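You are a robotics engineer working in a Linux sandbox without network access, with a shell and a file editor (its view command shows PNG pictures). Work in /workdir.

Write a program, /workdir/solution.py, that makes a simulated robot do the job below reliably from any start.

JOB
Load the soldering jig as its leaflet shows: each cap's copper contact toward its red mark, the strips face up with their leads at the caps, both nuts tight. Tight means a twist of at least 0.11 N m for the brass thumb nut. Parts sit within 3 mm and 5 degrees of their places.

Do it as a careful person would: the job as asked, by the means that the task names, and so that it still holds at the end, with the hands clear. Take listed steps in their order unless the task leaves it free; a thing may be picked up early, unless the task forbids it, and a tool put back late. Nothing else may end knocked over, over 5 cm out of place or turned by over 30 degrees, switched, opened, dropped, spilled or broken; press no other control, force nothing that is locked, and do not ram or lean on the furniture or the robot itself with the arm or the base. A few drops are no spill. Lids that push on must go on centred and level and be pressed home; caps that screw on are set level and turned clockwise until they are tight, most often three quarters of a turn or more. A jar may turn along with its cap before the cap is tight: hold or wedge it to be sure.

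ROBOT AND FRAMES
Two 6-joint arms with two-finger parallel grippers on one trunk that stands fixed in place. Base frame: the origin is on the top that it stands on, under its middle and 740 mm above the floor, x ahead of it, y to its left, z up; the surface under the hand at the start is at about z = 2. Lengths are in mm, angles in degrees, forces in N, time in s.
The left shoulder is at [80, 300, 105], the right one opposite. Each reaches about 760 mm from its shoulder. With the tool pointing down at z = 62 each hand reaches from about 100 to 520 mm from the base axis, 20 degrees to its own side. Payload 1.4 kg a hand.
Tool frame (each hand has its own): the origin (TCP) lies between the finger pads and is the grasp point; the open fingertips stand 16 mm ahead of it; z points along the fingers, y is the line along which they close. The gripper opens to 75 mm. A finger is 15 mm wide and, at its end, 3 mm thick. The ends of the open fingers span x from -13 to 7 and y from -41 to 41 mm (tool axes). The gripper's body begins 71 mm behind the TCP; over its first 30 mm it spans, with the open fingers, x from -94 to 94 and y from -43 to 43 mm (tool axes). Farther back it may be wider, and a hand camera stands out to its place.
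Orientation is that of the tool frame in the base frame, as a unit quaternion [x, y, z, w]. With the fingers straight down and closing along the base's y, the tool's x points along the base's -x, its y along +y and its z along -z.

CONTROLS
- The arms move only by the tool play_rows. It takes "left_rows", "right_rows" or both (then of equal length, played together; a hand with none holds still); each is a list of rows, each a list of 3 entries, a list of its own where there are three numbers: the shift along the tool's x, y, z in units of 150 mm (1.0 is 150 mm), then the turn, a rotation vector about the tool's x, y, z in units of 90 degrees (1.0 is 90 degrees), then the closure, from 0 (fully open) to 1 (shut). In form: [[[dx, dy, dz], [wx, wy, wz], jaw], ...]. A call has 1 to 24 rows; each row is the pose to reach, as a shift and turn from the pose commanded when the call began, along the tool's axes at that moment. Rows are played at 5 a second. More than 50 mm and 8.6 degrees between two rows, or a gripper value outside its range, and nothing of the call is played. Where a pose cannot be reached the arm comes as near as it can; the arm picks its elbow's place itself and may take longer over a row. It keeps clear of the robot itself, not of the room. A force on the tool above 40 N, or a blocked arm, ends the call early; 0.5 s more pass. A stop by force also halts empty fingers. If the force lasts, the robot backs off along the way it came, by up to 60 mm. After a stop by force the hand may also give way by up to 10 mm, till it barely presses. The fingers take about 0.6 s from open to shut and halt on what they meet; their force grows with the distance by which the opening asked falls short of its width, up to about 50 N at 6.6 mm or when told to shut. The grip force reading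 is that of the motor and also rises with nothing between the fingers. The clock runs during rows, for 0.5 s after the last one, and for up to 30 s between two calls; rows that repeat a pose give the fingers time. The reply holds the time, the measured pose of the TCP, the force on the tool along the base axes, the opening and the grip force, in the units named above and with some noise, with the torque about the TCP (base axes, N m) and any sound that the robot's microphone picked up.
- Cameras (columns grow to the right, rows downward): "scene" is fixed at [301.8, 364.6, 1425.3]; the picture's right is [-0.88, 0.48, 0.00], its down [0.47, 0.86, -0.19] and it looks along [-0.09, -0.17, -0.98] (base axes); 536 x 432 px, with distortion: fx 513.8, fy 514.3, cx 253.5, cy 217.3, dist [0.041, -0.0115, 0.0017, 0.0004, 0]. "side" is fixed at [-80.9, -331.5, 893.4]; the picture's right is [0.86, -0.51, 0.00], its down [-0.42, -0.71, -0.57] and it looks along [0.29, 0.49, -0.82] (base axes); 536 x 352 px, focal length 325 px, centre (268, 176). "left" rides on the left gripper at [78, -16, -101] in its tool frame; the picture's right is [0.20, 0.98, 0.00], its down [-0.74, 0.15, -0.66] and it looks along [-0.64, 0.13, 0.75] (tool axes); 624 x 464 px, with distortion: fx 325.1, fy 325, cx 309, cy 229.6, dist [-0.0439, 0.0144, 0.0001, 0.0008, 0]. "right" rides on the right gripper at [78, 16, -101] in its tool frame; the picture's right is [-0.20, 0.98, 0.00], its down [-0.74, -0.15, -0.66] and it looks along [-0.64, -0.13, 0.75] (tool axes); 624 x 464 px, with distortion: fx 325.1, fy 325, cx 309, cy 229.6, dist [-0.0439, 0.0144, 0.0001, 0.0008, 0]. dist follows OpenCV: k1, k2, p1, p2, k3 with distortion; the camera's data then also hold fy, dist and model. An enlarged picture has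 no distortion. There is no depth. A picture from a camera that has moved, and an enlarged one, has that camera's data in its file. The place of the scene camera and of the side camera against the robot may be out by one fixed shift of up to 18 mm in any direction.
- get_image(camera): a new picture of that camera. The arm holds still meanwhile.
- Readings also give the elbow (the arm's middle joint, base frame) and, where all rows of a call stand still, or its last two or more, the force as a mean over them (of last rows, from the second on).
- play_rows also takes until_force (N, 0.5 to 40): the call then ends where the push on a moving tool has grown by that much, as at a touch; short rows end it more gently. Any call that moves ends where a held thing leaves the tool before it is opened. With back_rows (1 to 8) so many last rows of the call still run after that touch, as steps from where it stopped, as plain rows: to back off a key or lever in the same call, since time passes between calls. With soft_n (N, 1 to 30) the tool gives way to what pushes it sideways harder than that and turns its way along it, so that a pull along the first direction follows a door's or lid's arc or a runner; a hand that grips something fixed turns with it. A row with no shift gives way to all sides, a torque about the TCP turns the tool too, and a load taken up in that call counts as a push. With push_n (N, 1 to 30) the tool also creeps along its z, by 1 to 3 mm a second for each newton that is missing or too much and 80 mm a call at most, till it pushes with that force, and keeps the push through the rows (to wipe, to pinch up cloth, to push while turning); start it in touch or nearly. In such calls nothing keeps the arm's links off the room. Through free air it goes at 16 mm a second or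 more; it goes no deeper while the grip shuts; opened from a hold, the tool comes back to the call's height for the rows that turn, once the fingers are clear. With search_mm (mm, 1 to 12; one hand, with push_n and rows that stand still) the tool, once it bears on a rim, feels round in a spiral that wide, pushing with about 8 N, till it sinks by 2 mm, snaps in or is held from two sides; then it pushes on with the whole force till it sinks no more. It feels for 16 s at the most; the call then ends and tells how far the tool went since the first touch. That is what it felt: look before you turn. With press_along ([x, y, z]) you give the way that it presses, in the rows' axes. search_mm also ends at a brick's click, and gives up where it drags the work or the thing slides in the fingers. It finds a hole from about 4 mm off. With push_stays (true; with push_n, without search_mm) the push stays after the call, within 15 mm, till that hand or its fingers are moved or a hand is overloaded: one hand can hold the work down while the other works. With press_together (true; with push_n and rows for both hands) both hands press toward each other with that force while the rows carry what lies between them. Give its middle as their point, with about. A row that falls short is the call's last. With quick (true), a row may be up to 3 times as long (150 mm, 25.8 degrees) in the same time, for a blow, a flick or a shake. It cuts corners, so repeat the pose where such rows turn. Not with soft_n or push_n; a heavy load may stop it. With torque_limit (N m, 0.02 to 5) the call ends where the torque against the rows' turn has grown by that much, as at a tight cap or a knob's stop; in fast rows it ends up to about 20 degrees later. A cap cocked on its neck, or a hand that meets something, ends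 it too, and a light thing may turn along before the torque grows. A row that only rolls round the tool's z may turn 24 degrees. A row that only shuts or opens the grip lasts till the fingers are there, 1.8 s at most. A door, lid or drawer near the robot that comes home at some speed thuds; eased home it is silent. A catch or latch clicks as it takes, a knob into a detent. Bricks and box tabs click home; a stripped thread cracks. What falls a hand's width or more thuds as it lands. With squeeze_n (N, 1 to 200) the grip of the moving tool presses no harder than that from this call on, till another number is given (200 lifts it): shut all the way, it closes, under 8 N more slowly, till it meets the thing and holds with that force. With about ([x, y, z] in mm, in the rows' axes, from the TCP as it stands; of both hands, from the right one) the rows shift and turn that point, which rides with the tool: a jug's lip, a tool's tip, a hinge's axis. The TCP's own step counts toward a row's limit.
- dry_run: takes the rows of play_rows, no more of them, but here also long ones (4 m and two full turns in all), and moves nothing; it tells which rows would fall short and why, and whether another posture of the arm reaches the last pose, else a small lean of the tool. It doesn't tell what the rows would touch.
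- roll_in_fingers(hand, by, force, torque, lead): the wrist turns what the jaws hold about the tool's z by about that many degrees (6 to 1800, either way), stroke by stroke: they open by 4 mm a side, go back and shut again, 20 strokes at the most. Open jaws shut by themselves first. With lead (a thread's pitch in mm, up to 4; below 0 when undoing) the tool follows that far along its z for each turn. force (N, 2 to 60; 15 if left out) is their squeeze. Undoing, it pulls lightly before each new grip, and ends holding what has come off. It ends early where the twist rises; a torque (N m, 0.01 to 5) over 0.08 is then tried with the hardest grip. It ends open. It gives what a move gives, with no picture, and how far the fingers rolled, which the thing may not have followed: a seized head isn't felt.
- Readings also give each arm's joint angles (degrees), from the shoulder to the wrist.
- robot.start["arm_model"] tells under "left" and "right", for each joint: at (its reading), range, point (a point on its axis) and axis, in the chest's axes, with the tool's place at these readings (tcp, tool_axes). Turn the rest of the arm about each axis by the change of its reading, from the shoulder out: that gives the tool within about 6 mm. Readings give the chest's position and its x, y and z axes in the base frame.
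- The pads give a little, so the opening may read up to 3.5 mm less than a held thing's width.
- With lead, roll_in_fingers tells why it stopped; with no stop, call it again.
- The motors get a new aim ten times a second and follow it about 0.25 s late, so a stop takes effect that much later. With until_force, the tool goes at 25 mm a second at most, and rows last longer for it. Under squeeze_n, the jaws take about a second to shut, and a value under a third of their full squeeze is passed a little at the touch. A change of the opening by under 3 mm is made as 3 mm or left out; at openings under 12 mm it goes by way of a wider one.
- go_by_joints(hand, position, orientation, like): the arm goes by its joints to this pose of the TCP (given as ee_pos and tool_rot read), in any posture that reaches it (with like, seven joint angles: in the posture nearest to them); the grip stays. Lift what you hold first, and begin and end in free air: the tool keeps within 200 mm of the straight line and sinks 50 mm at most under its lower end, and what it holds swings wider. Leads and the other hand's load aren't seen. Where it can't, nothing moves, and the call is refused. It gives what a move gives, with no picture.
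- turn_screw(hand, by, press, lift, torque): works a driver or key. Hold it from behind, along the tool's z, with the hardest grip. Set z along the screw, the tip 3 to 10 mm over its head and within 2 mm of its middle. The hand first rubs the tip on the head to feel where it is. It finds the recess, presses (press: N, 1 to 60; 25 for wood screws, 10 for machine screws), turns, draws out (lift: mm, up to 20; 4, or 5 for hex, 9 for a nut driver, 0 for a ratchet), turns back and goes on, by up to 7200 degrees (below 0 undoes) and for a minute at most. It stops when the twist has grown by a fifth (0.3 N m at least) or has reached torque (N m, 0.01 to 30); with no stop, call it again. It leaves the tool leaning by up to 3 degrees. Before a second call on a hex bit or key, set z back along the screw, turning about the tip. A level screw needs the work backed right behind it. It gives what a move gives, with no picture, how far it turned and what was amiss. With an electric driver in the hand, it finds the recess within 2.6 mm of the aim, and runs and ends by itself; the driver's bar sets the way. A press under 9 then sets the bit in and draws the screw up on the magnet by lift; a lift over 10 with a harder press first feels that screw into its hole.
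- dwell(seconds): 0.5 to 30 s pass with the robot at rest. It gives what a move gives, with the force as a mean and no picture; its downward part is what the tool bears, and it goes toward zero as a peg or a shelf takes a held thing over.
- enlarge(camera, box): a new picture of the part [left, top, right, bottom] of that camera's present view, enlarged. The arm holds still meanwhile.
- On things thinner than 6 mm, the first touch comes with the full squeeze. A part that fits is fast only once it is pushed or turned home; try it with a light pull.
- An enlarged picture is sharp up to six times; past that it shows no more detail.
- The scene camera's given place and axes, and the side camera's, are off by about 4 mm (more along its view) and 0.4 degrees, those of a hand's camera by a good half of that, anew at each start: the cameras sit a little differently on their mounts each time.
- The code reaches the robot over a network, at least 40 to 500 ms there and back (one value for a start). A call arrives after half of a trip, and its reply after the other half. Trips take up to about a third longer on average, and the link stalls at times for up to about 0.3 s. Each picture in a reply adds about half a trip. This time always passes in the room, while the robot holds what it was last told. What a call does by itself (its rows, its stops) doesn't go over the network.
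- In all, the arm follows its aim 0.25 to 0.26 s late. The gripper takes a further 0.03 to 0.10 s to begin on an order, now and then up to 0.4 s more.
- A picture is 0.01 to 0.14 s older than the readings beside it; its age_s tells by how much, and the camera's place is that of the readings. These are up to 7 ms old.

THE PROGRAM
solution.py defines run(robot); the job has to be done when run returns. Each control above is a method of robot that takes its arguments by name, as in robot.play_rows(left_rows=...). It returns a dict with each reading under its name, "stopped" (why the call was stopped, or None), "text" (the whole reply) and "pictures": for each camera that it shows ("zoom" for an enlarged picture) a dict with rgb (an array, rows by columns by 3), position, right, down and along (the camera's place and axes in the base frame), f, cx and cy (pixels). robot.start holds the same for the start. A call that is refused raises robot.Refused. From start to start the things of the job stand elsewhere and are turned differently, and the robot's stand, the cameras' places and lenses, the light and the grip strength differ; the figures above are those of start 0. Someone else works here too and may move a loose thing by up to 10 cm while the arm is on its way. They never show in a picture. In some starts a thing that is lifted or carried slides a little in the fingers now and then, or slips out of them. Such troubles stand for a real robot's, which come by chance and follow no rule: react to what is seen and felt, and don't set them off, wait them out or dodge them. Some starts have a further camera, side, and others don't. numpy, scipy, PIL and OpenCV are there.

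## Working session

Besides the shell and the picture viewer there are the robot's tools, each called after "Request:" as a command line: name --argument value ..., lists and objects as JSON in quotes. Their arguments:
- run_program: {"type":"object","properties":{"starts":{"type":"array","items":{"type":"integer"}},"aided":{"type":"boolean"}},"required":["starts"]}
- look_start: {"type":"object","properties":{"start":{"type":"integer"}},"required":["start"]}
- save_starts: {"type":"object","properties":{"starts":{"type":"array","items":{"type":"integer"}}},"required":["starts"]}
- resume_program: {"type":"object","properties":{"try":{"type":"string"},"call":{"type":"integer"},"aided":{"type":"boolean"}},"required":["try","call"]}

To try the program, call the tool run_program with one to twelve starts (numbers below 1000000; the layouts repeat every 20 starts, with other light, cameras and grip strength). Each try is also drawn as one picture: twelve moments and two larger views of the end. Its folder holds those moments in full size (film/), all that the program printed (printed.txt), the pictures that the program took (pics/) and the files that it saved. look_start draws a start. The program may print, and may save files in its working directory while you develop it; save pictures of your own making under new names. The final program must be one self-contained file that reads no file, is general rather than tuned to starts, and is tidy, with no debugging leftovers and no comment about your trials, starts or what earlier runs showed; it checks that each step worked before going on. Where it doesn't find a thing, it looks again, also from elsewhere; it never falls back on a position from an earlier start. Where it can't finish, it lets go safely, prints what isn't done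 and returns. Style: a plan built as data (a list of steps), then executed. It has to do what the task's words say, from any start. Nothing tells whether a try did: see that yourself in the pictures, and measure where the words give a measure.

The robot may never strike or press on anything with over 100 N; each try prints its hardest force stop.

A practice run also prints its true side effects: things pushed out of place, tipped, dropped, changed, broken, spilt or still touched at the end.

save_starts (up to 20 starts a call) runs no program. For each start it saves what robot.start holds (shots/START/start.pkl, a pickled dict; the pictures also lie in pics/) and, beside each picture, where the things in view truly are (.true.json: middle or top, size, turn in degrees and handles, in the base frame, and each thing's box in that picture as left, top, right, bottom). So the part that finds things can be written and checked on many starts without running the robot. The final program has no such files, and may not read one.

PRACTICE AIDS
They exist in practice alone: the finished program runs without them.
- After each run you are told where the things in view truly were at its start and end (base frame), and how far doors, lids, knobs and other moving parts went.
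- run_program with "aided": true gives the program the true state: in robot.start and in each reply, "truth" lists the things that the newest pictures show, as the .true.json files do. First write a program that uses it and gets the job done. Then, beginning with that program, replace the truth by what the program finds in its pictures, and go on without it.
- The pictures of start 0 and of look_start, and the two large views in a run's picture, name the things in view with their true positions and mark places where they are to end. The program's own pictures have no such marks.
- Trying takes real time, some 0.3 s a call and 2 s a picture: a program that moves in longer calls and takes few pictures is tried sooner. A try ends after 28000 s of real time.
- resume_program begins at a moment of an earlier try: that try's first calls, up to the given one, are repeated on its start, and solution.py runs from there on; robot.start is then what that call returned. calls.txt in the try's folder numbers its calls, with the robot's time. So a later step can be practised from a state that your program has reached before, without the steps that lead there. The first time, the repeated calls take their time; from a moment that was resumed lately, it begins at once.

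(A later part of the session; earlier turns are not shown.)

```bash
cd /workdir; cat src/3_vision.py
```

```text
# ------------------------------------------------------------------------------ vision

def colour_evidence(log, colour):
    """From 0 where the colour surely is not to 1 where it is; shade counts less than hue."""
    change = log - LOG_COLOURS[colour].astype(np.float32)
    light = change.mean(-1)
    return np.exp(-(((change - light[..., None]) ** 2).sum(-1) / .25 ** 2 + (light / .45) ** 2) / 2)


class Picture:
    """An image with its camera's pose; `hidden` marks the pixels that the gripper covers."""

    def __init__(self, data):
        self.rgb = np.asarray(data["rgb"])
        self.pose = np.eye(4)
        axes = np.column_stack([data["right"], data["down"], data["along"]])
        self.pose[:3, :3] = Rotation.from_matrix(axes).as_matrix()
        self.pose[:3, 3] = data["position"]
        self.focal = np.array([data["f"], data.get("fy", data["f"])])
        self.middle = np.array([data["cx"], data["cy"]])
        self.dist = data.get("dist", np.zeros(5))
        self.size = np.array(self.rgb.shape[1::-1])
        self.hidden = np.zeros(self.rgb.shape[:2], np.uint8)
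        self.log = np.log(cv2.GaussianBlur(self.rgb.astype(np.float32), (0, 0), .6) + 12)
        coarse = self.log[::4, ::4]
        red, green, blue = coarse.transpose(2, 0, 1)
        mat = coarse[(green > red + .12) & (green > blue + .03)]
        self.cast = np.float32(np.median(mat, 0) - LOG_COLOURS["mat"] if len(mat) > 100 else 0)

    @property
    def eye(self):
        return self.pose[:3, 3]

    def depth(self, points):
        return (points - self.eye) @ self.pose[:3, 2]

    def project(self, points):
        d = (points - self.eye) @ self.pose[:3, :3]
        x, y = (d[..., i] / np.maximum(d[..., 2], 1e-3) for i in (0, 1))
        k1, k2, p1, p2, k3 = self.dist
        r = np.minimum(x * x + y * y, 2.5)
        g = 1 + r * (k1 + r * (k2 + r * k3))
        return self.middle + self.focal * np.stack(
            [x * g + 2 * p1 * x * y + p2 * (r + 2 * x * x),
             y * g + p1 * (r + 2 * y * y) + 2 * p2 * x * y], -1)

    def shows(self, points):
        uv = self.project(points)
        inside = ((uv > 3) & (uv < self.size - 4)).all(-1) & (self.depth(points) > 20)
        u, v = uv[inside].astype(int).T
        inside[inside] = self.hidden[v, u] == 0
        return inside

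    def cover(self, cloud):
        """Hide what lies behind these balls (x, y, z, radius)."""
        radii = (cloud[:, 3] + 8) * self.focal[0] / self.depth(cloud[:, :3])
        for (u, v), radius in zip(self.project(cloud[:, :3]), radii):
            cv2.circle(self.hidden, (int(u), int(v)), int(radius), 1, -1)

    def box_around(self, points):
        """A box to enlarge, in the picture's own proportions, that holds these points."""
        uv = self.project(np.asarray(points, float))
        half = self.size / 2 * np.clip((np.ptp(uv, axis=0) / self.size).max(), 1 / 6, 1)
        middle = np.clip((uv.min(0) + uv.max(0)) / 2, half, self.size - half)
        return [int(v) for v in (*(middle - half), *(middle + half))]

    def sample(self, image, uv):
        uv = uv.astype(np.float32)
        return cv2.remap(image, uv[..., 0], uv[..., 1], cv2.INTER_LINEAR,
                         borderMode=cv2.BORDER_REPLICATE)


def ray_hits(solid, eye, rays):
    """How far along each ray the solid is met (infinity for a miss)."""
    def slab(i, low, high):
        step = np.where(abs(rays[:, i]) < 1e-9, 1e-9, rays[:, i])
        a, b = (low - eye[i]) / step, (high - eye[i]) / step
        return np.minimum(a, b), np.maximum(a, b)

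    def tube(x, y, radius):
        e = eye[:2] - (x, y)
        a, b = (rays[:, :2] ** 2).sum(1) + 1e-12, rays[:, :2] @ e
        root = np.sqrt(np.maximum(b * b - a * (e @ e - radius ** 2), 0))
        return (-b - root) / a, (-b + root) / a

    spans = [slab(2, *solid.z)]
    if solid.radius:
        spans.append(tube(*solid.centre, solid.radius))
    else:
        spans += [slab(i, *span(solid.half[i], solid.centre[i])) for i in (0, 1)]
    near, far = np.max([s[0] for s in spans], 0), np.min([s[1] for s in spans], 0)
    for hole in solid.holes:
        a, b = tube(*hole)
        near = np.where((a < near) & (near < b), b, near)
    return np.where((near < far) & (near > 0), near, np.inf)


def first_hits(bodies, eye, rays):
    """Index and distance of the first solid on each ray; the last index is the ground."""
    reach = [ray_hits(solid, apply(inv(T), eye), rays @ T[:3, :3])
             for solids, T in bodies for solid in solids] + [np.full(len(rays), 1e6)]
    return np.argmin(reach, 0), np.min(reach, 0)


def outline(solid, eye, step):
    """Points on the solid's outline as seen from the eye, with their outward normals."""
    points, normals = [], []
    if not solid.radius:
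        for n in np.array([(1, 0), (0, 1), (-1, 0), (0, -1)]):
            along = n[::-1] * solid.half
            t = np.linspace(-1, 1, max(2, int(2 * norm(along) / step)) + 2)[1:-1, None]
            points.append(solid.centre + n * solid.half + t * along)
            normals.append(np.tile(n, (len(t), 1)))
    rims = [(*solid.centre, solid.radius, 1)] if solid.radius else []
    for x, y, radius, sign in rims + [(*hole, -1) for hole in solid.holes]:
        a = np.linspace(0, 2 * np.pi, max(10, int(6.3 * radius / step)), endpoint=False)
        ring = np.column_stack([np.cos(a), np.sin(a)])
        points.append((x, y) + radius * ring)
        normals.append(sign * ring)
    points, normals = np.vstack(points), np.vstack(normals)
    facing = ((eye[:2] - points) * normals).sum(1) > 0
    return np.c_[points, np.where(facing, *solid.z)], np.c_[normals, np.zeros(len(points))]


@dataclass
class Edges:
    """Edge points of a model in one picture and the changes of colour expected across them."""
    points: np.ndarray      # in the model's frame
    uv: np.ndarray
    normals: np.ndarray     # in the picture, pointing outward
    changes: np.ndarray     # two alternatives, as the ground is mat or table


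def visible_edges(picture, solids, T, others=(), pixels=4):
    eye = apply(inv(T), picture.eye)
    step = pixels * norm(eye) / picture.focal[0]
    parts = [(i, *outline(s, eye, step)) for i, s in enumerate(solids) if s.sharp]
    owner = np.concatenate([np.full(len(p), i) for i, p, _ in parts])
    points, normals = (np.vstack([part[k] for part in parts]) for k in (1, 2))
    shown = picture.shows(apply(T, points))
    owner, points, normals = owner[shown], points[shown], normals[shown]

    world, rays = apply(T, points), apply(T, points) - picture.eye
    tangents = np.cross((0, 0, 1), normals) @ T[:3, :3].T
    outward = unit(np.cross(rays, tangents))
    outward *= np.sign((outward * (normals @ T[:3, :3].T)).sum(1))[:, None]
    uv, depth = picture.project(world), picture.depth(world)
    across = unit(picture.project(world + .1 * tangents) - uv)[:, ::-1] * (1, -1)
    across *= np.sign((across * (picture.project(world + .1 * outward) - uv)).sum(1))[:, None]

    bodies = [(solids, T), *others]
    aside = outward * (1.5 * depth / picture.focal[0])[:, None]
    index, reach = first_hits(bodies, picture.eye, np.vstack([rays - aside, rays + aside]))
    inner, outer = np.split(index, 2)
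    names = [s.colour for body, _ in bodies for s in body]
    tints = np.array([[LOG_COLOURS[n] for n in names + [ground]] for ground in ("mat", "table")])
    changes = (tints[:, outer] - tints[:, inner]).transpose(1, 0, 2)
    good = ((inner == owner) & (norm(changes[:, 0], axis=1) > .1)
            & (np.split(reach, 2)[1] > 1 - 4 / depth))
    return Edges(points[good], uv[good], across[good], unit(changes[good]))


def match_edges(picture, edges, reach):
    """Offset in pixels from each edge point to the edge in the image, and whether one is there."""
    steps = np.arange(-reach - 2, reach + 2.1, .5)
    line = edges.uv[:, None] + steps[:, None] * edges.normals[:, None]
    beside = (edges.normals[:, ::-1] * (1, -1))[:, None]
    profile = sum(picture.sample(picture.log, line + k * beside) for k in (-1.5, 0, 1.5)) / 3
    change = profile[:, 6:] - profile[:, :-6]
    strength = np.einsum("nsc,nkc->nsk", change, edges.changes).max(2)
    peak = strength > .55 * (norm(change, axis=2) + .03)
    peak[:, [0, -1]] = False
    peak[:, 1:-1] &= (strength[:, 1:-1] >= strength[:, :-2]) & (strength[:, 1:-1] > strength[:, 2:])
    score = peak * np.minimum(strength, .35 + .3 * strength) * np.exp(-.6 * (steps[3:-3] / reach) ** 2)
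    rows, best = np.arange(len(score)), score.argmax(1).clip(1, score.shape[1] - 2)
    found = (score[rows, best] > 0) & (strength[rows, best] > .12)

    window = np.exp(profile[rows[:, None], best[:, None] + np.arange(-1, 8)])
    rise = window[:, -1] - window[:, 0]
    share = ((window - window[:, :1]) * rise[:, None]).sum((1, 2)) / ((rise ** 2).sum(1) + 1e-6)
    return steps[best + 3] + np.clip(2.25 - share / 2, -1, 1), found


@dataclass
class Fit:
    pose: np.ndarray
    matched: int = 0
    share: float = 0.

    def good(self, share=.5, count=25):
        return self.share >= share and self.matched >= count


def fit_edges(pictures, edges_of, start, guess, pivot, spread, reaches):
    """The pose near `guess` that lays a model's edges on those in the pictures.

    It is tied to `start` by `spread`, the likely shifts and turns in the axes of `pivot`.
    """
    spread, carried = np.asarray(spread, float), inv(pivot) @ start
    change = inv(pivot) @ guess @ inv(carried)
    x = np.r_[change[:3, 3], turn_of(change)]

    def moved(x):
        return pivot @ pose(x[:3], x[3:]) @ carried

    for reach in reaches:
        pairs, expected = [], 0
        for picture in pictures:
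            edges = edges_of(picture, moved(x))
            if len(edges.uv):
                offset, found = match_edges(picture, edges, reach)
                target = edges.uv + offset[:, None] * edges.normals
                pairs.append((picture, edges.points[found], target[found], edges.normals[found]))
                expected += len(found)
        if not pairs:
            return Fit(start)

        def misses(x):
            return np.concatenate([((p.project(apply(moved(x), X)) - target) * n).sum(1)
                                   for p, X, target, n in pairs])

        for i in range(4):
            r = misses(x)
            J = np.column_stack([(misses(x + 1e-3 * e) - r) / 1e-3 for e in np.eye(6)])
            w = 1 / (1 + (r / max(.5, reach / (3 + 1.5 * i))) ** 2) ** 2
            x = x - np.linalg.solve(J.T @ (J * w[:, None]) + np.diag(spread ** -2),
                                    J.T @ (w * r) + x / spread ** 2)
    scale = np.concatenate([p.focal[0] / p.depth(apply(start, X)) for p, X, _, _ in pairs])
    matched = int((abs(misses(x)) < np.maximum(1.2, .35 * scale)).sum())
    return Fit(moved(x), matched, matched / expected)


def slide_edges(picture, edges_of, poses, reach):
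    """The best of the given poses, and the same shifted by up to `reach` px to fit the picture."""
    smooth = cv2.GaussianBlur(picture.log, (0, 0), 1.3)
    stride = 1 if reach < 16 else 2
    slopes = np.dstack([cv2.copyMakeBorder(cv2.Sobel(smooth, -1, *d) / 8, *[reach] * 4, 0)
                        for d in ((1, 0), (0, 1))])
    best, choice = -np.inf, (poses[0], poses[0])
    for T in poses:
        edges = edges_of(picture, T)
        if not len(edges.uv):
            continue
        weights = np.einsum("nd,nkc->ndck", edges.normals, edges.changes).reshape(-1, 6, 2)
        votes = sum(
            (slopes[v:v + 2 * reach + 1:stride, u:u + 2 * reach + 1:stride] @ w).max(2).clip(-.02, .06)
            for (u, v), w in zip(edges.uv.round().astype(int), weights.astype(np.float32)))
        if votes.max() > best:
            shift = np.array(np.unravel_index(votes.argmax(), votes.shape))[::-1] * stride - reach
            depth = picture.depth(apply(T, edges.points)).mean()
            best, choice = votes.max(), (T, pose(picture.pose[:3, :2] @ (shift * depth / picture.focal)) @ T)
    return choice


def locate(pictures, solids, start, spread, others=(), search=0, turns=(0,), pivot=None,
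           reaches=(5, 3, 2)):
    """Fit a model, first looking `search` mm and the given turns around `start`."""
    def edges_of(picture, T, pixels=4):
        return visible_edges(picture, solids, T, others, pixels)

    first_start = start  #DBG
    guess, pivot = start, start if pivot is None else pivot
    if search:
        first = pictures[0]
        reach = int(search * first.focal[0] / norm(first.eye - start[:3, 3])) + 2
        start, guess = slide_edges(first, lambda p, T: edges_of(p, T, 7),
                                   [pivot @ flat(yaw=a) @ inv(pivot) @ start for a in turns], reach)
    fit = fit_edges(pictures, edges_of, start, guess, pivot, spread, reaches)
    dev_fit(pictures, edges_of, fit, solids, dict(start=first_start, spread=spread, others=others, search=search, turns=turns, pivot=pivot, reaches=reaches))  #DBG
    return fit


class TopView:
    """Pictures laid onto a level plane, with the mat's colour as the reference for the rest."""

    def __init__(self, pictures, frame, corners, height, cell):
        self.frame, self.cell, self.corner = frame, cell, np.array(corners)[:, 0]
        x, y = np.meshgrid(*(np.arange(*ends, cell) for ends in corners))
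        points = apply(frame, np.dstack([x, y, np.full(x.shape, height)]))
        self.log = np.zeros((*x.shape, 3), np.float32)
        self.known = np.zeros(x.shape, bool)
        for picture in pictures:
            shown = picture.shows(points) & ~self.known
            self.log[shown] = (picture.sample(picture.log, picture.project(points)) - picture.cast)[shown]
            self.known |= shown

    def evidence(self, colour):
        return colour_evidence(self.log, colour) * self.known

    def find(self, solids, colours, turns, count):
        """The best (score, pose) where the model's colours show inside and not around it."""
        radius = int((max(norm(np.abs(s.centre) + s.half) + s.radius for s in solids) + 10) / self.cell)
        axis = self.cell * np.arange(-radius, radius + 1)
        grid = np.dstack([*np.meshgrid(axis, axis), np.full((len(axis),) * 2, -1e5)])
        index, _ = first_hits([(solids, np.eye(4))], np.array([0, 0, 1e5]), grid.reshape(-1, 3))
        names = np.array([s.colour for s in solids] + [""])[index].reshape(grid.shape[:2])
        ring = cv2.getStructuringElement(cv2.MORPH_ELLIPSE, (2 * round(7 / self.cell) + 1,) * 2)
        layers = []
        for colour in colours:
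            inside = (names == colour).astype(np.float32)
            around = cv2.dilate(inside, ring) - inside
            layers.append((self.evidence(colour), inside / inside.sum() - around / around.sum()))
        best, yaws = np.full(self.known.shape, -1.), np.zeros(self.known.shape)
        for yaw in turns:
            turn = cv2.getRotationMatrix2D((radius, radius), -float(yaw), 1)
            score = np.mean([cv2.filter2D(image, -1, cv2.warpAffine(mask, turn, mask.shape), borderType=0)
                             for image, mask in layers], 0)
            yaws[score > best] = yaw
            best = np.maximum(best, score)
        found = []
        for _ in range(count):
            row, col = np.unravel_index(best.argmax(), best.shape)
            place = flat(*self.corner + self.cell * np.array([col, row]), 0, yaws[row, col])
            found.append((best[row, col], self.frame @ place))
            body = cv2.boxPoints(((float(col), float(row)), footprint(solids) / self.cell + 4, yaws[row, col]))
            cv2.fillConvexPoly(best, body.round().astype(np.int32), -1)
        return found
```

```bash
cd /workdir; cat src/4_arm.py
```

```text
# -------------------------------------------------------------------------------- arms
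# A hand's frame is the tool frame moved to the fingertips. Joints are counted as azimuth,
# shoulder, elbow, wrist pitch, wrist yaw and roll.

SIDES = dict(left=1, right=-1)
JOINT_LOW = np.array([-148, -88, 25, -88, -88, -118])
JOINT_HIGH = np.array([148, 118, 175, 88, 88, 118])
JOINT_FRICTION = np.array([.07, .22, .12, .45, .45, .45])    # how far a joint trails its aim
JOINT_STIFFNESS = np.array([250, 400, 350, 15, 15, 10])       # N m a radian
TIP_AHEAD, FULL_OPENING = 16, 75
LINKS = (((0, 1, 0), (20, 0, 0)), ((0, 1, 0), (0, 0, 264)), ((0, 1, 0), (245, 0, 60)),
         ((0, 0, 1), (74, 0, 0)), ((1, 0, 0), (0, 0, 0)))
WRIST_TO_HAND = pose((166.3 + TIP_AHEAD, 0, -44), (0, 90, 0))

# Cross-sections (z, x range, y range) of a finger, from its pad, and of the parts behind it.
FINGER = ((.4, (-5.8, 5.6), (0, 2.8)), (-11.5, (-16.5, 5.6), (0, 5)), (-25, (-27, 6), (0, 7.6)),
          (-66, (-45, 10), (0, 23)), (-87, (-45, 12), (0, 26)))
PALM = ((-84, (-96, 12), span(72)), (-125, (-96, 12), span(72)))
WRIST = ((-125, (-96, 12), span(45)), (-190, (-110, 10), span(45)))
FINGER_OUTLINE = np.array([(5.3, 7.2, -24.5), (5.5, 2.6, .3), (4.7, 0, 0), (-5.6, 0, 0), (-16, 0, -11.5)])


def shoulder(side):
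    return np.array([60., 300 * SIDES[side], 105])


def link_frames(side, joints):
    frames = [flat(*shoulder(side), joints[0])]
    for (axis, offset), angle in zip(LINKS, joints[1:] - (0, 90, 0, 0, 0)):
        frames.append(frames[-1] @ pose(offset, np.multiply(axis, angle)))
    return frames + [frames[-1] @ WRIST_TO_HAND]


def joints_for(side, hand):
    """Inverse kinematics; out of reach, the elbow comes out straighter than its limit."""
    wrist = hand @ inv(WRIST_TO_HAND)
    centre, along = wrist[:3, 3] - shoulder(side), wrist[:3, 0]
    azimuth = math.atan2(centre[1], centre[0])
    ahead, aside, up = along @ flat(yaw=math.degrees(azimuth))[:3, :3]
    slope = math.atan2(ahead, up) % (2 * math.pi)
    r, h = norm(centre[:2]) - 20 - 74 * math.sin(slope), centre[2] - 74 * math.cos(slope)
    upper, fore = 264, math.hypot(245, 60)
    bend = math.acos(np.clip((r * r + h * h - upper ** 2 - fore ** 2) / (2 * upper * fore), -1, 1))
    lift = math.atan2(r, h) - math.atan2(fore * math.sin(bend), upper + fore * math.cos(bend))
    elbow = bend + math.atan2(60, 245)
    joints = np.degrees([azimuth, lift, elbow, slope - lift - elbow, math.asin(np.clip(aside, -1, 1)), 0])
    unrolled = link_frames(side, joints)[-1]
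    joints[5] = yaw_of(inv(unrolled) @ hand)
    return joints


def spring(side, joints, force):
    """How far the joints must be aimed beyond their place for the fingertips to push so."""
    frames = link_frames(side, joints)
    axes = [(0, 0, 1), *(axis for axis, _ in LINKS)]
    torques = [T[:3, :3] @ axis @ np.cross((frames[-1] - T)[:3, 3], force) for T, axis in zip(frames, axes)]
    return np.degrees(torques / JOINT_STIFFNESS / 1000)


def joint_margin(joints):
    return min((joints - JOINT_LOW).min(), (JOINT_HIGH - joints).min())


def section_corners(sections):
    return np.array([[(x, y, z) for x, y in itertools.product(xs, ys)] for z, xs, ys in sections], float)


def gripper_corners(opening):
    """For either finger and for the palm, the corners of each cross-section."""
    finger = section_corners(FINGER) + (0, opening / 2, 0)
    return [finger, finger * (1, -1, 1), section_corners(PALM)]


def finger_edges(picture, T):
    """The silhouettes of the fully open fingertips."""
    parts = []
    for sign in (1, -1):
        corners = (FINGER_OUTLINE + (0, FULL_OPENING / 2, 0)) * (1, sign, 1)
        middle = picture.project(apply(T, corners.mean(0)))
        for a, b, count in zip(corners, corners[1:], (14, 3, 8, 8)):
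            points = np.linspace(a, b, count + 2)[1:-1]
            uv = picture.project(apply(T, points))
            across = unit(uv[-1] - uv[0])[::-1] * (1, -1)
            parts.append((points, uv, np.tile(across * np.sign(across @ (uv[0] - middle)), (count, 1))))
    points, uv, normals = (np.vstack(column) for column in zip(*parts))
    changes = unit(np.array([LOG_COLOURS[c] - LOG_COLOURS["black"] for c in ("mat", "table")]))
    return Edges(points, uv, normals, np.tile(changes, (len(uv), 1, 1)))


class Calibration:
    """Where a hand truly is for given joint readings, learnt from its sightings of the jig."""
    # base shift and tilt, joint offsets, joint sag under gravity, hand shift and turn
    SPREAD = np.array([12, 12, 6, .3, .3, *[2] * 6, .5, 1, 3, 3, 4, 4, 4, .4, .4, .4])
    NOISE = np.array([.7, .7, .7, .17, .17, .17])

    def __init__(self, side):
        self.side, self.values, self.sightings = side, np.zeros(len(self.SPREAD)), []
        self.local = np.eye(4)      # what the latest sighting left unexplained

    def terms(self, joints, values):
        upper, fore, hand = np.radians(np.cumsum(joints[1:4]))
        yaw = math.radians(joints[4])
        wrist_load = .22 * math.sin(hand) * math.cos(yaw)
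        elbow_load = wrist_load + .55 * math.sin(fore - .2)
        loads = (elbow_load + .8 * math.sin(upper), elbow_load, wrist_load,
                 -.12 * math.cos(hand) * math.sin(yaw))
        base = pose(shoulder(self.side) + values[:3], (*values[3:5], 0)) @ pose(-shoulder(self.side))
        return base, values[5:11] + (0, *values[11:15] * loads, 0), pose(values[15:18], values[18:])

    def predicted(self, joints, values):
        base, offsets, tool = self.terms(joints, values)
        return base @ link_frames(self.side, joints + offsets)[-1] @ tool

    def hand(self, joints):
        return self.predicted(joints, self.values) @ self.local

    def joints(self, hand):
        base, _, tool = self.terms(np.zeros(6), self.values)
        joints = true = joints_for(self.side, inv(base) @ hand @ inv(tool @ self.local))
        for _ in range(2):
            joints = true - self.terms(joints, self.values)[1]
        return joints

    def learn(self, joints, hand):
        def misses(values):
            changes = [inv(seen) @ self.predicted(q, values) for q, seen in self.sightings]
            return np.r_[np.ravel([np.r_[T[:3, 3], turn_of(T)] / self.NOISE for T in changes]),
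                         values / self.SPREAD]

        if all(abs(q - joints).max() > 12 for q, _ in self.sightings):
            self.sightings.append((joints, hand))
            self.values = least_squares(misses, self.values, x_scale=self.SPREAD, max_nfev=4,
                                        loss="soft_l1", f_scale=2).x
        self.local = inv(self.predicted(joints, self.values)) @ hand


class Arm:
    """One arm, moved and read in the world frame."""

    def __init__(self, robot, side):
        self.robot, self.side, self.calibration = robot, side, Calibration(side)
        self.jaw, self.bias, self.trail = 0., np.zeros(6), np.zeros(6)
        self.read(robot.start)
        self.aim, self.aim_known = self.reading, False
        self.mount = self.given_mount = inv(self.reading) @ Picture(robot.start["pictures"][side]).pose

    @property
    def hand(self):
        return self.calibration.hand(self.joints)

    def read(self, reply):
        tool = pose(reply[f"{self.side}_ee_pos"])
        tool[:3, :3] = Rotation.from_quat(reply[f"{self.side}_tool_rot"]).as_matrix()
        self.reading = tool @ flat(z=TIP_AHEAD)
        self.joints = joints_for(self.side, self.reading)
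        self.width = reply[f"{self.side}_gripper_width"]
        self.force = np.array(reply.get(f"{self.side}_mean force", reply[f"{self.side}_contact_force"]))
        self.reply = reply

    def forget_aim(self):
        """After a stop the robot counts further rows from about where the hand is."""
        self.aim, self.aim_known, self.trail = self.reading, False, np.zeros(6)

    def restore_aim(self):
        """In free air: state the aim outright, so that rows count from a known pose."""
        if not self.aim_known:
            joints = np.clip(self.joints, JOINT_LOW + 1, JOINT_HIGH - 1)
            self.aim = link_frames(self.side, joints)[-1]
            tool = self.aim @ flat(z=-TIP_AHEAD)
            self.read(self.robot.go_by_joints(
                hand=self.side, position=tool[:3, 3].tolist(), like=self.reply[f"{self.side}_joint angles"],
                orientation=Rotation.from_matrix(tool[:3, :3]).as_quat().tolist()))
            self.aim_known = True

    def play(self, aims, **options):
        """Send poses, as the robot reckons them, as rows; False if it stopped on the way."""
        back = flat(z=-TIP_AHEAD)
        for first in range(0, len(aims), 24):
            batch = aims[first:first + 24]
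            changes = [inv(self.aim @ back) @ T @ back for T in batch]
            rows = [[(T[:3, 3] / 150).tolist(), (turn_of(T) / 90).tolist(), self.jaw] for T in changes]
            self.read(self.robot.play_rows(**{f"{self.side}_rows": rows}, **options))
            self.aim = batch[-1]
            dev_trace(self, options)  #DBG
            if self.reply["stopped"] or any("out of reach" in key for key in self.reply):
                note("   STOPPED", self.side, self.reply["stopped"], [k for k in self.reply if "reach" in k])  #DBG
                self.forget_aim()
                return False
        return True

    def follow(self, route, step=35, rest=2, free=True, **options):
        """Go through joint readings, leading each joint by its friction.

        In free air, what is left of the error at the end corrects the following moves.
        """
        aims, start, before = [], self.joints, self.joints
        command = joints_for(self.side, self.aim)
        for joints in route:
            self.trail = JOINT_FRICTION * np.clip((joints - before) / .05, -1, 1)
            goal = np.clip(joints + self.bias + self.trail, JOINT_LOW + .3, JOINT_HIGH - .3)
            aims += self.rows_between(command, goal, step)
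            before, command = joints, goal
        if not self.play(aims + aims[-1:] * rest, **options):
            return False
        if free:
            gain = np.where(abs(before - start) > 3, .8, .4)
            self.bias = np.clip(self.bias + gain * (before - self.joints), -2.5, 2.5)
        return True

    def rows_between(self, start, goal, step):
        for count in itertools.count(1):
            aims = [link_frames(self.side, q)[-1] for q in np.linspace(start, goal, count + 1)]
            if all(norm((inv(A) @ B)[:3, 3]) < step and norm(turn_of(inv(A) @ B)) < 7.5
                   for A, B in zip(aims, aims[1:])):
                return aims[1:]

    def line(self, hand, step=8, **options):
        """Move the fingertips straight to a pose."""
        start = self.hand
        change = inv(start) @ hand
        count = int(max(norm(change[:3, 3]) / step, norm(turn_of(change)) / 5)) + 1
        poses = [start @ pose(change[:3, 3] * t, turn_of(change) * t) for t in np.linspace(0, 1, count + 1)[1:]]
        return self.follow([self.calibration.joints(T) for T in poses], **options)

    def press(self, steps, **options):
        """In touch with something: go through (pose, force) pairs."""
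        route = [self.calibration.joints(T) for T, _ in steps]
        return self.follow([q + spring(self.side, q, force) for q, (_, force) in zip(route, steps)],
                           free=False, **options)

    def settle(self, hand, within=.6, arm=0, tries=5):
        """Move to a pose until the fingertips, and points `arm` mm from them, are that near."""
        for _ in range(tries):
            if not self.line(hand):
                break
            change = inv(hand) @ self.hand
            miss = norm(change[:3, 3]) + arm * math.radians(norm(turn_of(change)))
            note("      settle", self.hand[:3, 3] - hand[:3, 3], turn_of(change), level=2)  #DBG
            if miss < within:
                break

    def set_opening(self, width, squeeze=200):
        self.jaw = float(np.clip(1 - width / FULL_OPENING, 0, 1))
        self.play([self.aim] * (2 if width else 5), squeeze_n=squeeze)

    def adopt(self, data):
        """A picture from this hand's camera, placed in the world and with the gripper masked."""
        picture = Picture(data)
        self.joints = joints_for(self.side, picture.pose @ inv(self.given_mount))
        picture.pose = self.mount
        for corners in gripper_corners(self.width):
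            for near, far in zip(corners, corners[1:]):
                hull = cv2.convexHull(picture.project(np.vstack([near, far])).round().astype(np.int32))
                cv2.fillConvexPoly(picture.hidden, hull, 1)
        picture.hidden = cv2.dilate(picture.hidden, np.ones((7, 7), np.uint8))
        picture.pose = self.hand @ self.mount
        return picture

    def look(self):
        return self.adopt(self.robot.get_image(camera=self.side)["pictures"][self.side])

    def look_closer(self, picture, points):
        box = picture.box_around(points)
        return self.adopt(self.robot.enlarge(camera=self.side, box=box)["pictures"]["zoom"])

    def find_fingertips(self):
        """Correct the camera's place on the hand by where it sees the open fingers."""
        wide = self.look()
        hand = self.hand
        close = self.look_closer(wide, apply(hand, [(0, -56, -25), (0, 56, -25), (0, 0, 8)]))
        wide.pose = close.pose = hand @ self.mount
        fit = Fit(slide_edges(wide, finger_edges, [hand], 16)[1])
        for picture in (wide, close):
            fit = fit_edges([picture], finger_edges, hand, fit.pose, hand, (3, 3, 3, .01, .01, .01), (5, 3))
        note("fingertips", self.side, (inv(hand) @ fit.pose)[:3, 3], fit.share)  #DBG
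        if fit.good(.6):
            self.mount = inv(fit.pose) @ close.pose
        return fit.good(.6)
```

```bash
cd /workdir; cat src/5_parts.py src/6_plan.py
```

```text
# ------------------------------------------------------------------------------- parts

@dataclass(eq=False)
class Grip:
    hand: np.ndarray        # in the part's frame
    width: float
    opening: float
    cost: float
    seats: bool = True      # whether the part can be seated when held like this


def grips(tip, yaws, width, opening, pitches=(0, -15, 15, 30, -30), cost=0, upright=False):
    return [Grip(hand_pose(np.add(tip, (0, 0, 4 * abs(math.sin(math.radians(pitch))))), yaw, pitch),
                 width, opening, cost + abs(pitch) / 10 + max(pitch - 10, 0) / 8, not (upright and pitch))
            for yaw in yaws for pitch in pitches]


@dataclass(eq=False)
class Kind:
    name: str
    solids: list
    colour: str             # what it mostly shows from above, and how clearly at the least
    clear: float
    turns: range            # the yaws that differ in outline
    alike: tuple            # the yaws that make no difference at all
    seats: list             # in the jig's frame, in the order of loading
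    entry: float            # how far above its seat it begins to engage
    grips: list
    squeeze: float
    spots: list             # where it may be put down for a new grip

    @property
    def height(self):
        return max(s.z[1] for s in self.solids if s.sharp)

    @property
    def reach(self):
        return footprint(self.solids).max() / 2

    def corners(self, margin=0):
        x, y = footprint(self.solids) / 2 + margin
        return np.array(list(itertools.product(span(x), span(y), (0, self.height))))


BOARD_SPOTS = [(112, y, BOARD_TOP) for y in (-130, -78, -26, 26, 78, 130)]
MAT_SPOTS = [(x, y, MAT_TOP) for x in (20, 100, 180) for y in (-195, 195)]

CAPS = Kind(
    "cap", CAP, "blue", .15, range(0, 360, 10), (0,), [flat(0, y, BOARD_TOP) for y in LANES[::-1]], 2.4,
    grips((0, 0, 6.2), (90, -90), 12.6, 24) + grips((0, 0, 6.2), (0, 180), 26, 37, cost=.5), 30,
    [flat(*spot, yaw) for spot in BOARD_SPOTS[2:] for yaw in range(0, 360, 45)])
PLATES = Kind(
    "keeper plate", PLATE, "steel", .38, range(0, 360, 4), (0,), [flat(z=17.5)], PIN_TOP - 17.5,
    grips((-29.2, 0, 6), (0, 180), 59.2, 73, (0, -15, 15)), 45,
    [flat(105, 215, MAT_TOP, yaw) for yaw in (90, -90)])
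STRIPS = Kind(
    "strip", STRIP, "white", .55, range(0, 180, 3), (0,), [flat(105, y, RAIL_TOP) for y in LANES], 2.7,
    [grip for x, cost in ((-18, 0), (8, 1), (-32, 1))
     for grip in grips((x, 0, -3.5), (0, 180), 10.4, 21, (0, -15, 15, 30), cost)], 15,
    [flat(105, y, 27.7) for y in (-78, -26)])
BARS = Kind(
    "pressure bar", BAR, "yellow", .15, range(0, 180, 2), (0, 180), [flat(STUD_X, 0, 26.6)], STUD_TOP - 26.6,
    [grip for z, opening, cost in ((4, 24, 0), (6, 19, 1.5), (8, 17.5, 3))
     for grip in grips((0, 0, z), (90,), 14, opening, (0, -15, 15, 30), cost)], 45,
    [flat(105, -195, MAT_TOP, 90), flat(-70, -60, MAT_TOP), flat(112, 0, 27.3)])
NUTS = Kind(
    "nut", NUT, "brass", .4, range(1), tuple(range(0, 360, 20)),
    [flat(STUD_X, y, STUD_TOP) for y in (STUD_Y, -STUD_Y)], 0,
    grips((0, 0, 3), (0,), 25.4, 38, upright=True), 25,
    [flat(*spot) for spot in BOARD_SPOTS + MAT_SPOTS])
KINDS = (CAPS, PLATES, STRIPS, BARS, NUTS)


@dataclass(eq=False)
class Part:
    kind: Kind
    pose: np.ndarray
    seat: int = None        # which seat it is in, if any


def marked_side(pictures, kind, T):
    """Positive if the copper contact or the leads are on the side that T says, else negative."""
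    if kind is CAPS:
        points = np.array([(x, y, 4.25) for x in (-13.5, -10.5) for y in (-4.5, -1.5, 1.5, 4.5)])
    else:
        points = np.array([(x, y, 2) for x in np.arange(-73, -62, .7) for y in np.arange(-3.5, 3.6, .7)])
    vote = 0
    for picture in pictures:
        for sign in (1, -1):
            world = apply(T, points * (sign, sign, 1))
            seen = picture.shows(world)
            if kind is CAPS:
                seen &= first_hits([(CAP[2:3], T)], picture.eye, world - picture.eye)[1] > 1
            if seen.mean() > .45:
                log = picture.sample(picture.log, picture.project(world[seen])[None])[0] - picture.cast
                if kind is CAPS:
                    vote += sign * (np.mean(log[:, 0] > log[:, 2] - .1) - .4)
                else:
                    vote += sign * (min(np.ptp(np.percentile(log[:, 1], (5, 80))), .4) - .2)
    return vote


def measure(pictures, part, spread, others, search=0, turns=(0,), pivot=None):
    """Fit a part, turning it end for end where its marks say so."""
    kind = part.kind
    fit = locate(pictures, kind.solids, part.pose, spread, others, search, turns, pivot)
    if kind in (CAPS, STRIPS) and pivot is None and marked_side(pictures, kind, fit.pose) < -.1:
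        fit = locate(pictures, kind.solids, fit.pose @ flat(yaw=180), spread, others)
    return fit


class Bench:
    """What is known of the work place. The jig, as first seen, fixes the world frame."""
    AREA = ((-130, 480), (-520, 520))       # where parts may lie, in the jig's frame

    def __init__(self, robot):
        self.robot, self.parts = robot, []
        self.jig = self.rack = self.leaflet = self.overview = None
        self.camera_error = np.eye(4)

    def bodies(self, without=None):
        rack = [] if self.rack is None else [(RACK, self.rack)]
        return [(JIG, self.jig), *rack, *((p.kind.solids, p.pose) for p in self.parts if p is not without)]

    def room(self, without=None):
        return Room([*self.bodies(without), (LEAFLET, self.leaflet), (NEIGHBOURS, self.jig), (ROBOT, np.eye(4))])

    def loose(self, kind):
        return [p for p in self.parts if p.kind is kind and p.seat is None]

    def support(self, kind, T, without=None, margin=-2):
        """Height of the highest thing under a part's outline."""
        x, y = footprint(kind.solids) / 2 + margin
        grid = np.array([(a, b, 0) for a in np.linspace(-x, x, int(x / 2) + 2)
                         for b in np.linspace(-y, y, int(y / 2) + 2)])
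        if kind.solids[0].radius:
            grid = grid[norm(grid, axis=1) <= x]
        eye = np.array([*T[:2, 3], 1e5])
        reach = first_hits(self.bodies(without), eye, apply(flat(*T[:2, 3], 0, yaw_of(T)), grid) - eye)[1]
        return max(MAT_TOP, (1 - reach.min()) * 1e5)

    def scene(self, points=None):
        """A picture from the scene camera, enlarged around the points if there are any."""
        if points is None:
            picture = self.overview = Picture(self.robot.get_image(camera="scene")["pictures"]["scene"])
        else:
            box = self.overview.box_around(points)
            picture = Picture(self.robot.enlarge(camera="scene", box=box)["pictures"]["zoom"])
        picture.pose = self.camera_error @ picture.pose
        return picture

    def find_jig(self):
        spread = (20, 20, 20, .4, .4, 4)
        view = TopView([self.scene()], np.eye(4), ((50, 750), (-500, 700)), BOARD_TOP, 4)
        for _, guess in view.find(JIG, ("wood", "rail"), range(-45, 46, 3), 2):
            fit = locate([self.overview], JIG, guess, spread, search=10)
            close = self.scene(apply(fit.pose, [(x, y, 0) for x in (-50, 210) for y in span(170)]))
            fit = locate([close], JIG, fit.pose, spread)
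            if fit.good():
                self.jig = flat(*fit.pose[:2, 3], 0, yaw_of(fit.pose))
                self.camera_error = self.jig @ inv(fit.pose)
                self.overview.pose = self.camera_error @ self.overview.pose
                note("jig", fit.pose[:3, 3], turn_of(fit.pose), fit.share)  #DBG
                return
        raise Trouble("the jig was not found")

    def find_leaflet(self):
        """The stand whose white front has the clearest lower and side borders."""
        def face(up, y):
            return up * LEAFLET_RIDGE / LEAFLET_HEIGHT, y, MAT_TOP + up

        half, picture = LEAFLET_WIDTH / 2, self.overview
        borders = [(face(up, s * (half - 5)), face(up, s * (half + 6))) for up in range(20, 220, 14) for s in (1, -1)]
        borders += [(face(6, y), (-6, y, MAT_TOP)) for y in range(-195, 200, 26)]
        places = np.array(list(itertools.product(range(200, 400, 3), range(-200, 200, 4), [0])))
        paper, best = colour_evidence(picture.log - picture.cast, "paper"), -np.inf
        for yaw in range(-10, 11, 2):
            points = apply(self.jig, places[:, None] + apply(flat(yaw=yaw), np.reshape(borders, (-1, 3))))
            seen = picture.sample(paper, picture.project(points))
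            score = (seen[:, ::2] - seen[:, 1::2]).mean(1)
            if score.max() > best:
                best, self.leaflet = score.max(), self.jig @ flat(*places[score.argmax()], yaw)
        note("leaflet", (inv(self.jig) @ self.leaflet)[:2, 3], yaw_of(self.leaflet), float(best))  #DBG

    def survey(self, kinds):
        """Find the loose parts of these kinds afresh with the scene camera."""
        (x0, x1), (y0, y1) = self.AREA
        xs, ys = np.linspace(x0, x1, 3), np.linspace(y0, y1, 5)
        tiles = [self.scene(apply(self.jig, [(x, y, 10) for x in xs[i:i + 2] for y in ys[j:j + 2]]))
                 for i in range(2) for j in range(4)]
        self.parts = [p for p in self.parts if p.seat is not None or p.kind not in kinds]
        for kind in kinds:
            self.spot(kind, tiles, lambda points: [self.scene(points)])
        if self.rack is None and self.loose(STRIPS):
            middle = np.median([p.pose[:2, 3] for p in self.loose(STRIPS)], 0)
            self.rack = flat(*middle, 0, np.median([yaw_of(p.pose) for p in self.loose(STRIPS)]))

    def missing(self, kind):
        return len(kind.seats) - sum(p.kind is kind for p in self.parts)

    def spot(self, kind, pictures, closer):
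        """Add the parts of a kind that show in the pictures and are not yet known."""
        level = RACK_TOP if kind is STRIPS else MAT_TOP
        top = next(s.z[1] for s in kind.solids if s.colour == kind.colour)
        view = TopView(pictures, self.jig, self.AREA, level + top, 3 if kind.reach > 100 else 2)
        turns = (0,) if kind is CAPS else kind.turns
        for score, T in view.find(kind.solids, (kind.colour,), turns, len(kind.seats) + 3):
            known = any(p.kind is kind and norm((p.pose - T)[:2, 3]) < 9 for p in self.parts)
            if known or score < kind.clear or not self.missing(kind):
                continue
            on_rack = kind is STRIPS and self.rack is None
            part = Part(kind, raised(T, RACK_TOP if on_rack else self.support(kind, T)))
            fit = measure(closer(apply(part.pose, kind.corners(15))), part, (8, 8, 1.5, .3, .3, 10),
                          self.bodies(), 9, kind.turns if kind is CAPS else (0,))
            note("  spotted", kind.name, float(score), fit.share, (inv(self.jig) @ fit.pose)[:3, 3], yaw_of(fit.pose))  #DBG
            if fit.good(.55):
                part.pose = levelled(fit.pose)
                self.parts.append(part)


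# ---------------------------------------------------------------------------- planning

class Room:
    """Solids to keep clear of."""

    def __init__(self, bodies):
        self.table = np.array([(*apply(T, (*s.centre, 0))[:2], math.radians(yaw_of(T)), *s.half, s.radius,
                                *np.add(s.z, T[2, 3])) for solids, T in bodies for s in solids])

    def gap(self, cloud):
        """The least distance from balls (x, y, z, radius) to any solid or to the table."""
        x, y, yaw, half_x, half_y, radius, low, high = self.table[self.table[:, 7] > cloud[:, 2].min() - 30].T
        dx, dy, z = cloud[:, :1] - x, cloud[:, 1:2] - y, cloud[:, 2:3]
        along = abs(dx * np.cos(yaw) + dy * np.sin(yaw)) - half_x
        across = abs(dy * np.cos(yaw) - dx * np.sin(yaw)) - half_y
        side = np.hypot(along.clip(0), across.clip(0)) + np.maximum(along, across).clip(max=0) - radius
        level = np.maximum(low - z, z - high)
        distance = np.hypot(side.clip(0), level.clip(0)) + np.maximum(side, level).clip(max=0)
        return (np.minimum(distance.min(1), cloud[:, 2] - MAT_TOP) - cloud[:, 3]).min()


def skin(sections, spacing, radius):
    """Balls over the sides of a body that is given by the corners of its cross-sections."""
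    balls = []
    for near, far in zip(sections, sections[1:]):
        step = spacing(near[0, 2])
        for corners in np.linspace(near, far, int(abs(far[0, 2] - near[0, 2]) / step) + 2):
            for i, j in ((0, 1), (1, 3), (3, 2), (2, 0)):
                count = int(norm(corners[i] - corners[j]) / step) + 1
                balls += [(*p, radius(p[2])) for p in np.linspace(corners[i], corners[j], count, False)]
    return balls


@functools.cache
def hand_cloud(opening):
    """The hand as balls; the farther from the fingertips, the more room they ask for."""
    camera = [(78, y, -117, 32) for y in (-16, 16)] + [(40, 0, -140, 25)]
    return np.array(camera + [
        ball for sections in (*gripper_corners(opening), section_corners(WRIST))
        for ball in skin(sections, lambda z: 6 + min(-z, 80) / 4, lambda z: np.interp(-z, (15, 85), (0, 7)))])


@functools.cache
def part_cloud(kind):
    corners = kind.corners(10 if kind is STRIPS else 0).reshape(4, 2, 3).transpose(1, 0, 2)
    return np.array(skin(corners, lambda z: 14, lambda z: 0))


def arm_cloud(arm, joints, opening, load=None):
    """The hand, the forearm and a load (kind, pose in the hand) as balls in the world."""
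    def placed(T, cloud):
        return np.c_[apply(T, cloud[:, :3]), cloud[:, 3]]

    hand, frames = arm.calibration.hand(joints), link_frames(arm.side, joints)
    elbow, wrist, roll = (frames[i][:3, 3] for i in (2, 3, 4))
    links = np.vstack([np.linspace(elbow, wrist, 6)[2:], [roll]])
    clouds = [placed(hand, hand_cloud(opening)), np.c_[links, np.full(len(links), 55)]]
    if load:
        clouds.append(placed(hand @ load[1], part_cloud(load[0])))
    return np.vstack(clouds)


def strain(arm, hand, opening, room):
    """A cost that grows as the hand nears the arm's limits or other things, there and above."""
    joints = [arm.calibration.joints(raised(hand, height)) for height in (0, 28)]
    margin = min(map(joint_margin, joints))
    if margin < 2:
        return np.inf
    gap = min(room.gap(arm_cloud(arm, q, opening)) for q in joints)
    return np.inf if gap < .2 else max(0, 12 - margin) / 4 + max(0, 3 - gap)


@dataclass
class Move:
    """One carry of a part: by which arm and grip, from which of its alike poses, to where."""
    cost: float
    arm: Arm
    grip: Grip
    turn: float
    goal: np.ndarray
    final: bool


def best_move(bench, arms, part, seat, barred=(), may_rest=True):
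    """The cheapest carry to the seat, or the first of two by way of a resting spot."""
    kind, room = part.kind, bench.room(without=part)
    ways = [(arm, grip) for arm in arms for grip in kind.grips if (arm, grip) not in barred]

    def costs(T):
        return np.array([[strain(arm, T @ flat(yaw=turn) @ grip.hand, grip.opening, room)
                          for turn in kind.alike] for arm, grip in ways])

    def carry(start, end, goal, final):
        total = start.min(1) + end.min(1) + [
            grip.cost if grip.seats or not final else np.inf for _, grip in ways]
        i = total.argmin()
        return Move(total[i], *ways[i], kind.alike[start[i].argmin()],
                    goal @ flat(yaw=kind.alike[end[i].argmin()]), final)

    goal = bench.jig @ kind.seats[seat]
    here, there = costs(part.pose), costs(goal)
    best = carry(here, there, goal, True)
    if best.cost > DETOUR_COST and may_rest:
        for spot in (bench.jig @ T for T in kind.spots):
            if bench.support(kind, spot, part, 4) < spot[2, 3] + .5 and norm((spot - part.pose)[:2, 3]) > 10:
                between = costs(spot)
                move = carry(here, between, spot, False)
                move.cost += carry(between, there, goal, True).cost + DETOUR_COST
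                best = min(best, move, key=lambda m: m.cost)
    return best


DETOUR_COST = 6


def route_to(arm, goal, room, opening, load=None, heights=(45, 65, 85, 110, 140)):
    """Joint readings that lead up, across and down to a pose, as low as is clear."""
    def lifted(T, height):
        return raised(T, max(0, height - T[2, 3]))

    def drawn_in(T, radius):
        outward = T[:2, 3] - shoulder(arm.side)[:2]
        return flat(*unit(outward) * min(0, radius - norm(outward))) @ T

    def within_limits(T):
        return np.clip(arm.calibration.joints(T), JOINT_LOW + 2, JOINT_HIGH - 2)

    best, start = (-np.inf, None), arm.hand
    for radius, height in itertools.product((None, 330, 240), heights):
        over = [lifted(start, height), lifted(goal, height)]
        if radius:
            over[1:1] = [drawn_in(T, radius) for T in over]
        route, gap = [within_limits(T) for T in over], np.inf
        for q in (q for a, b in zip(route, route[1:]) for q in np.linspace(a, b, int(abs(b - a).max() / 4) + 2)):
            gap = min(gap, room.gap(arm_cloud(arm, q, opening, load)))
            if gap <= best[0]:
                break
        if gap > best[0]:
            best = gap, route
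        if gap > 14:
            break
    note("    route", float(best[0]), radius, height, level=2)  #DBG
    if best[0] < 2:
        raise Trouble(f"the {arm.side} arm has no clear way")
    return [*best[1], within_limits(goal)]
```

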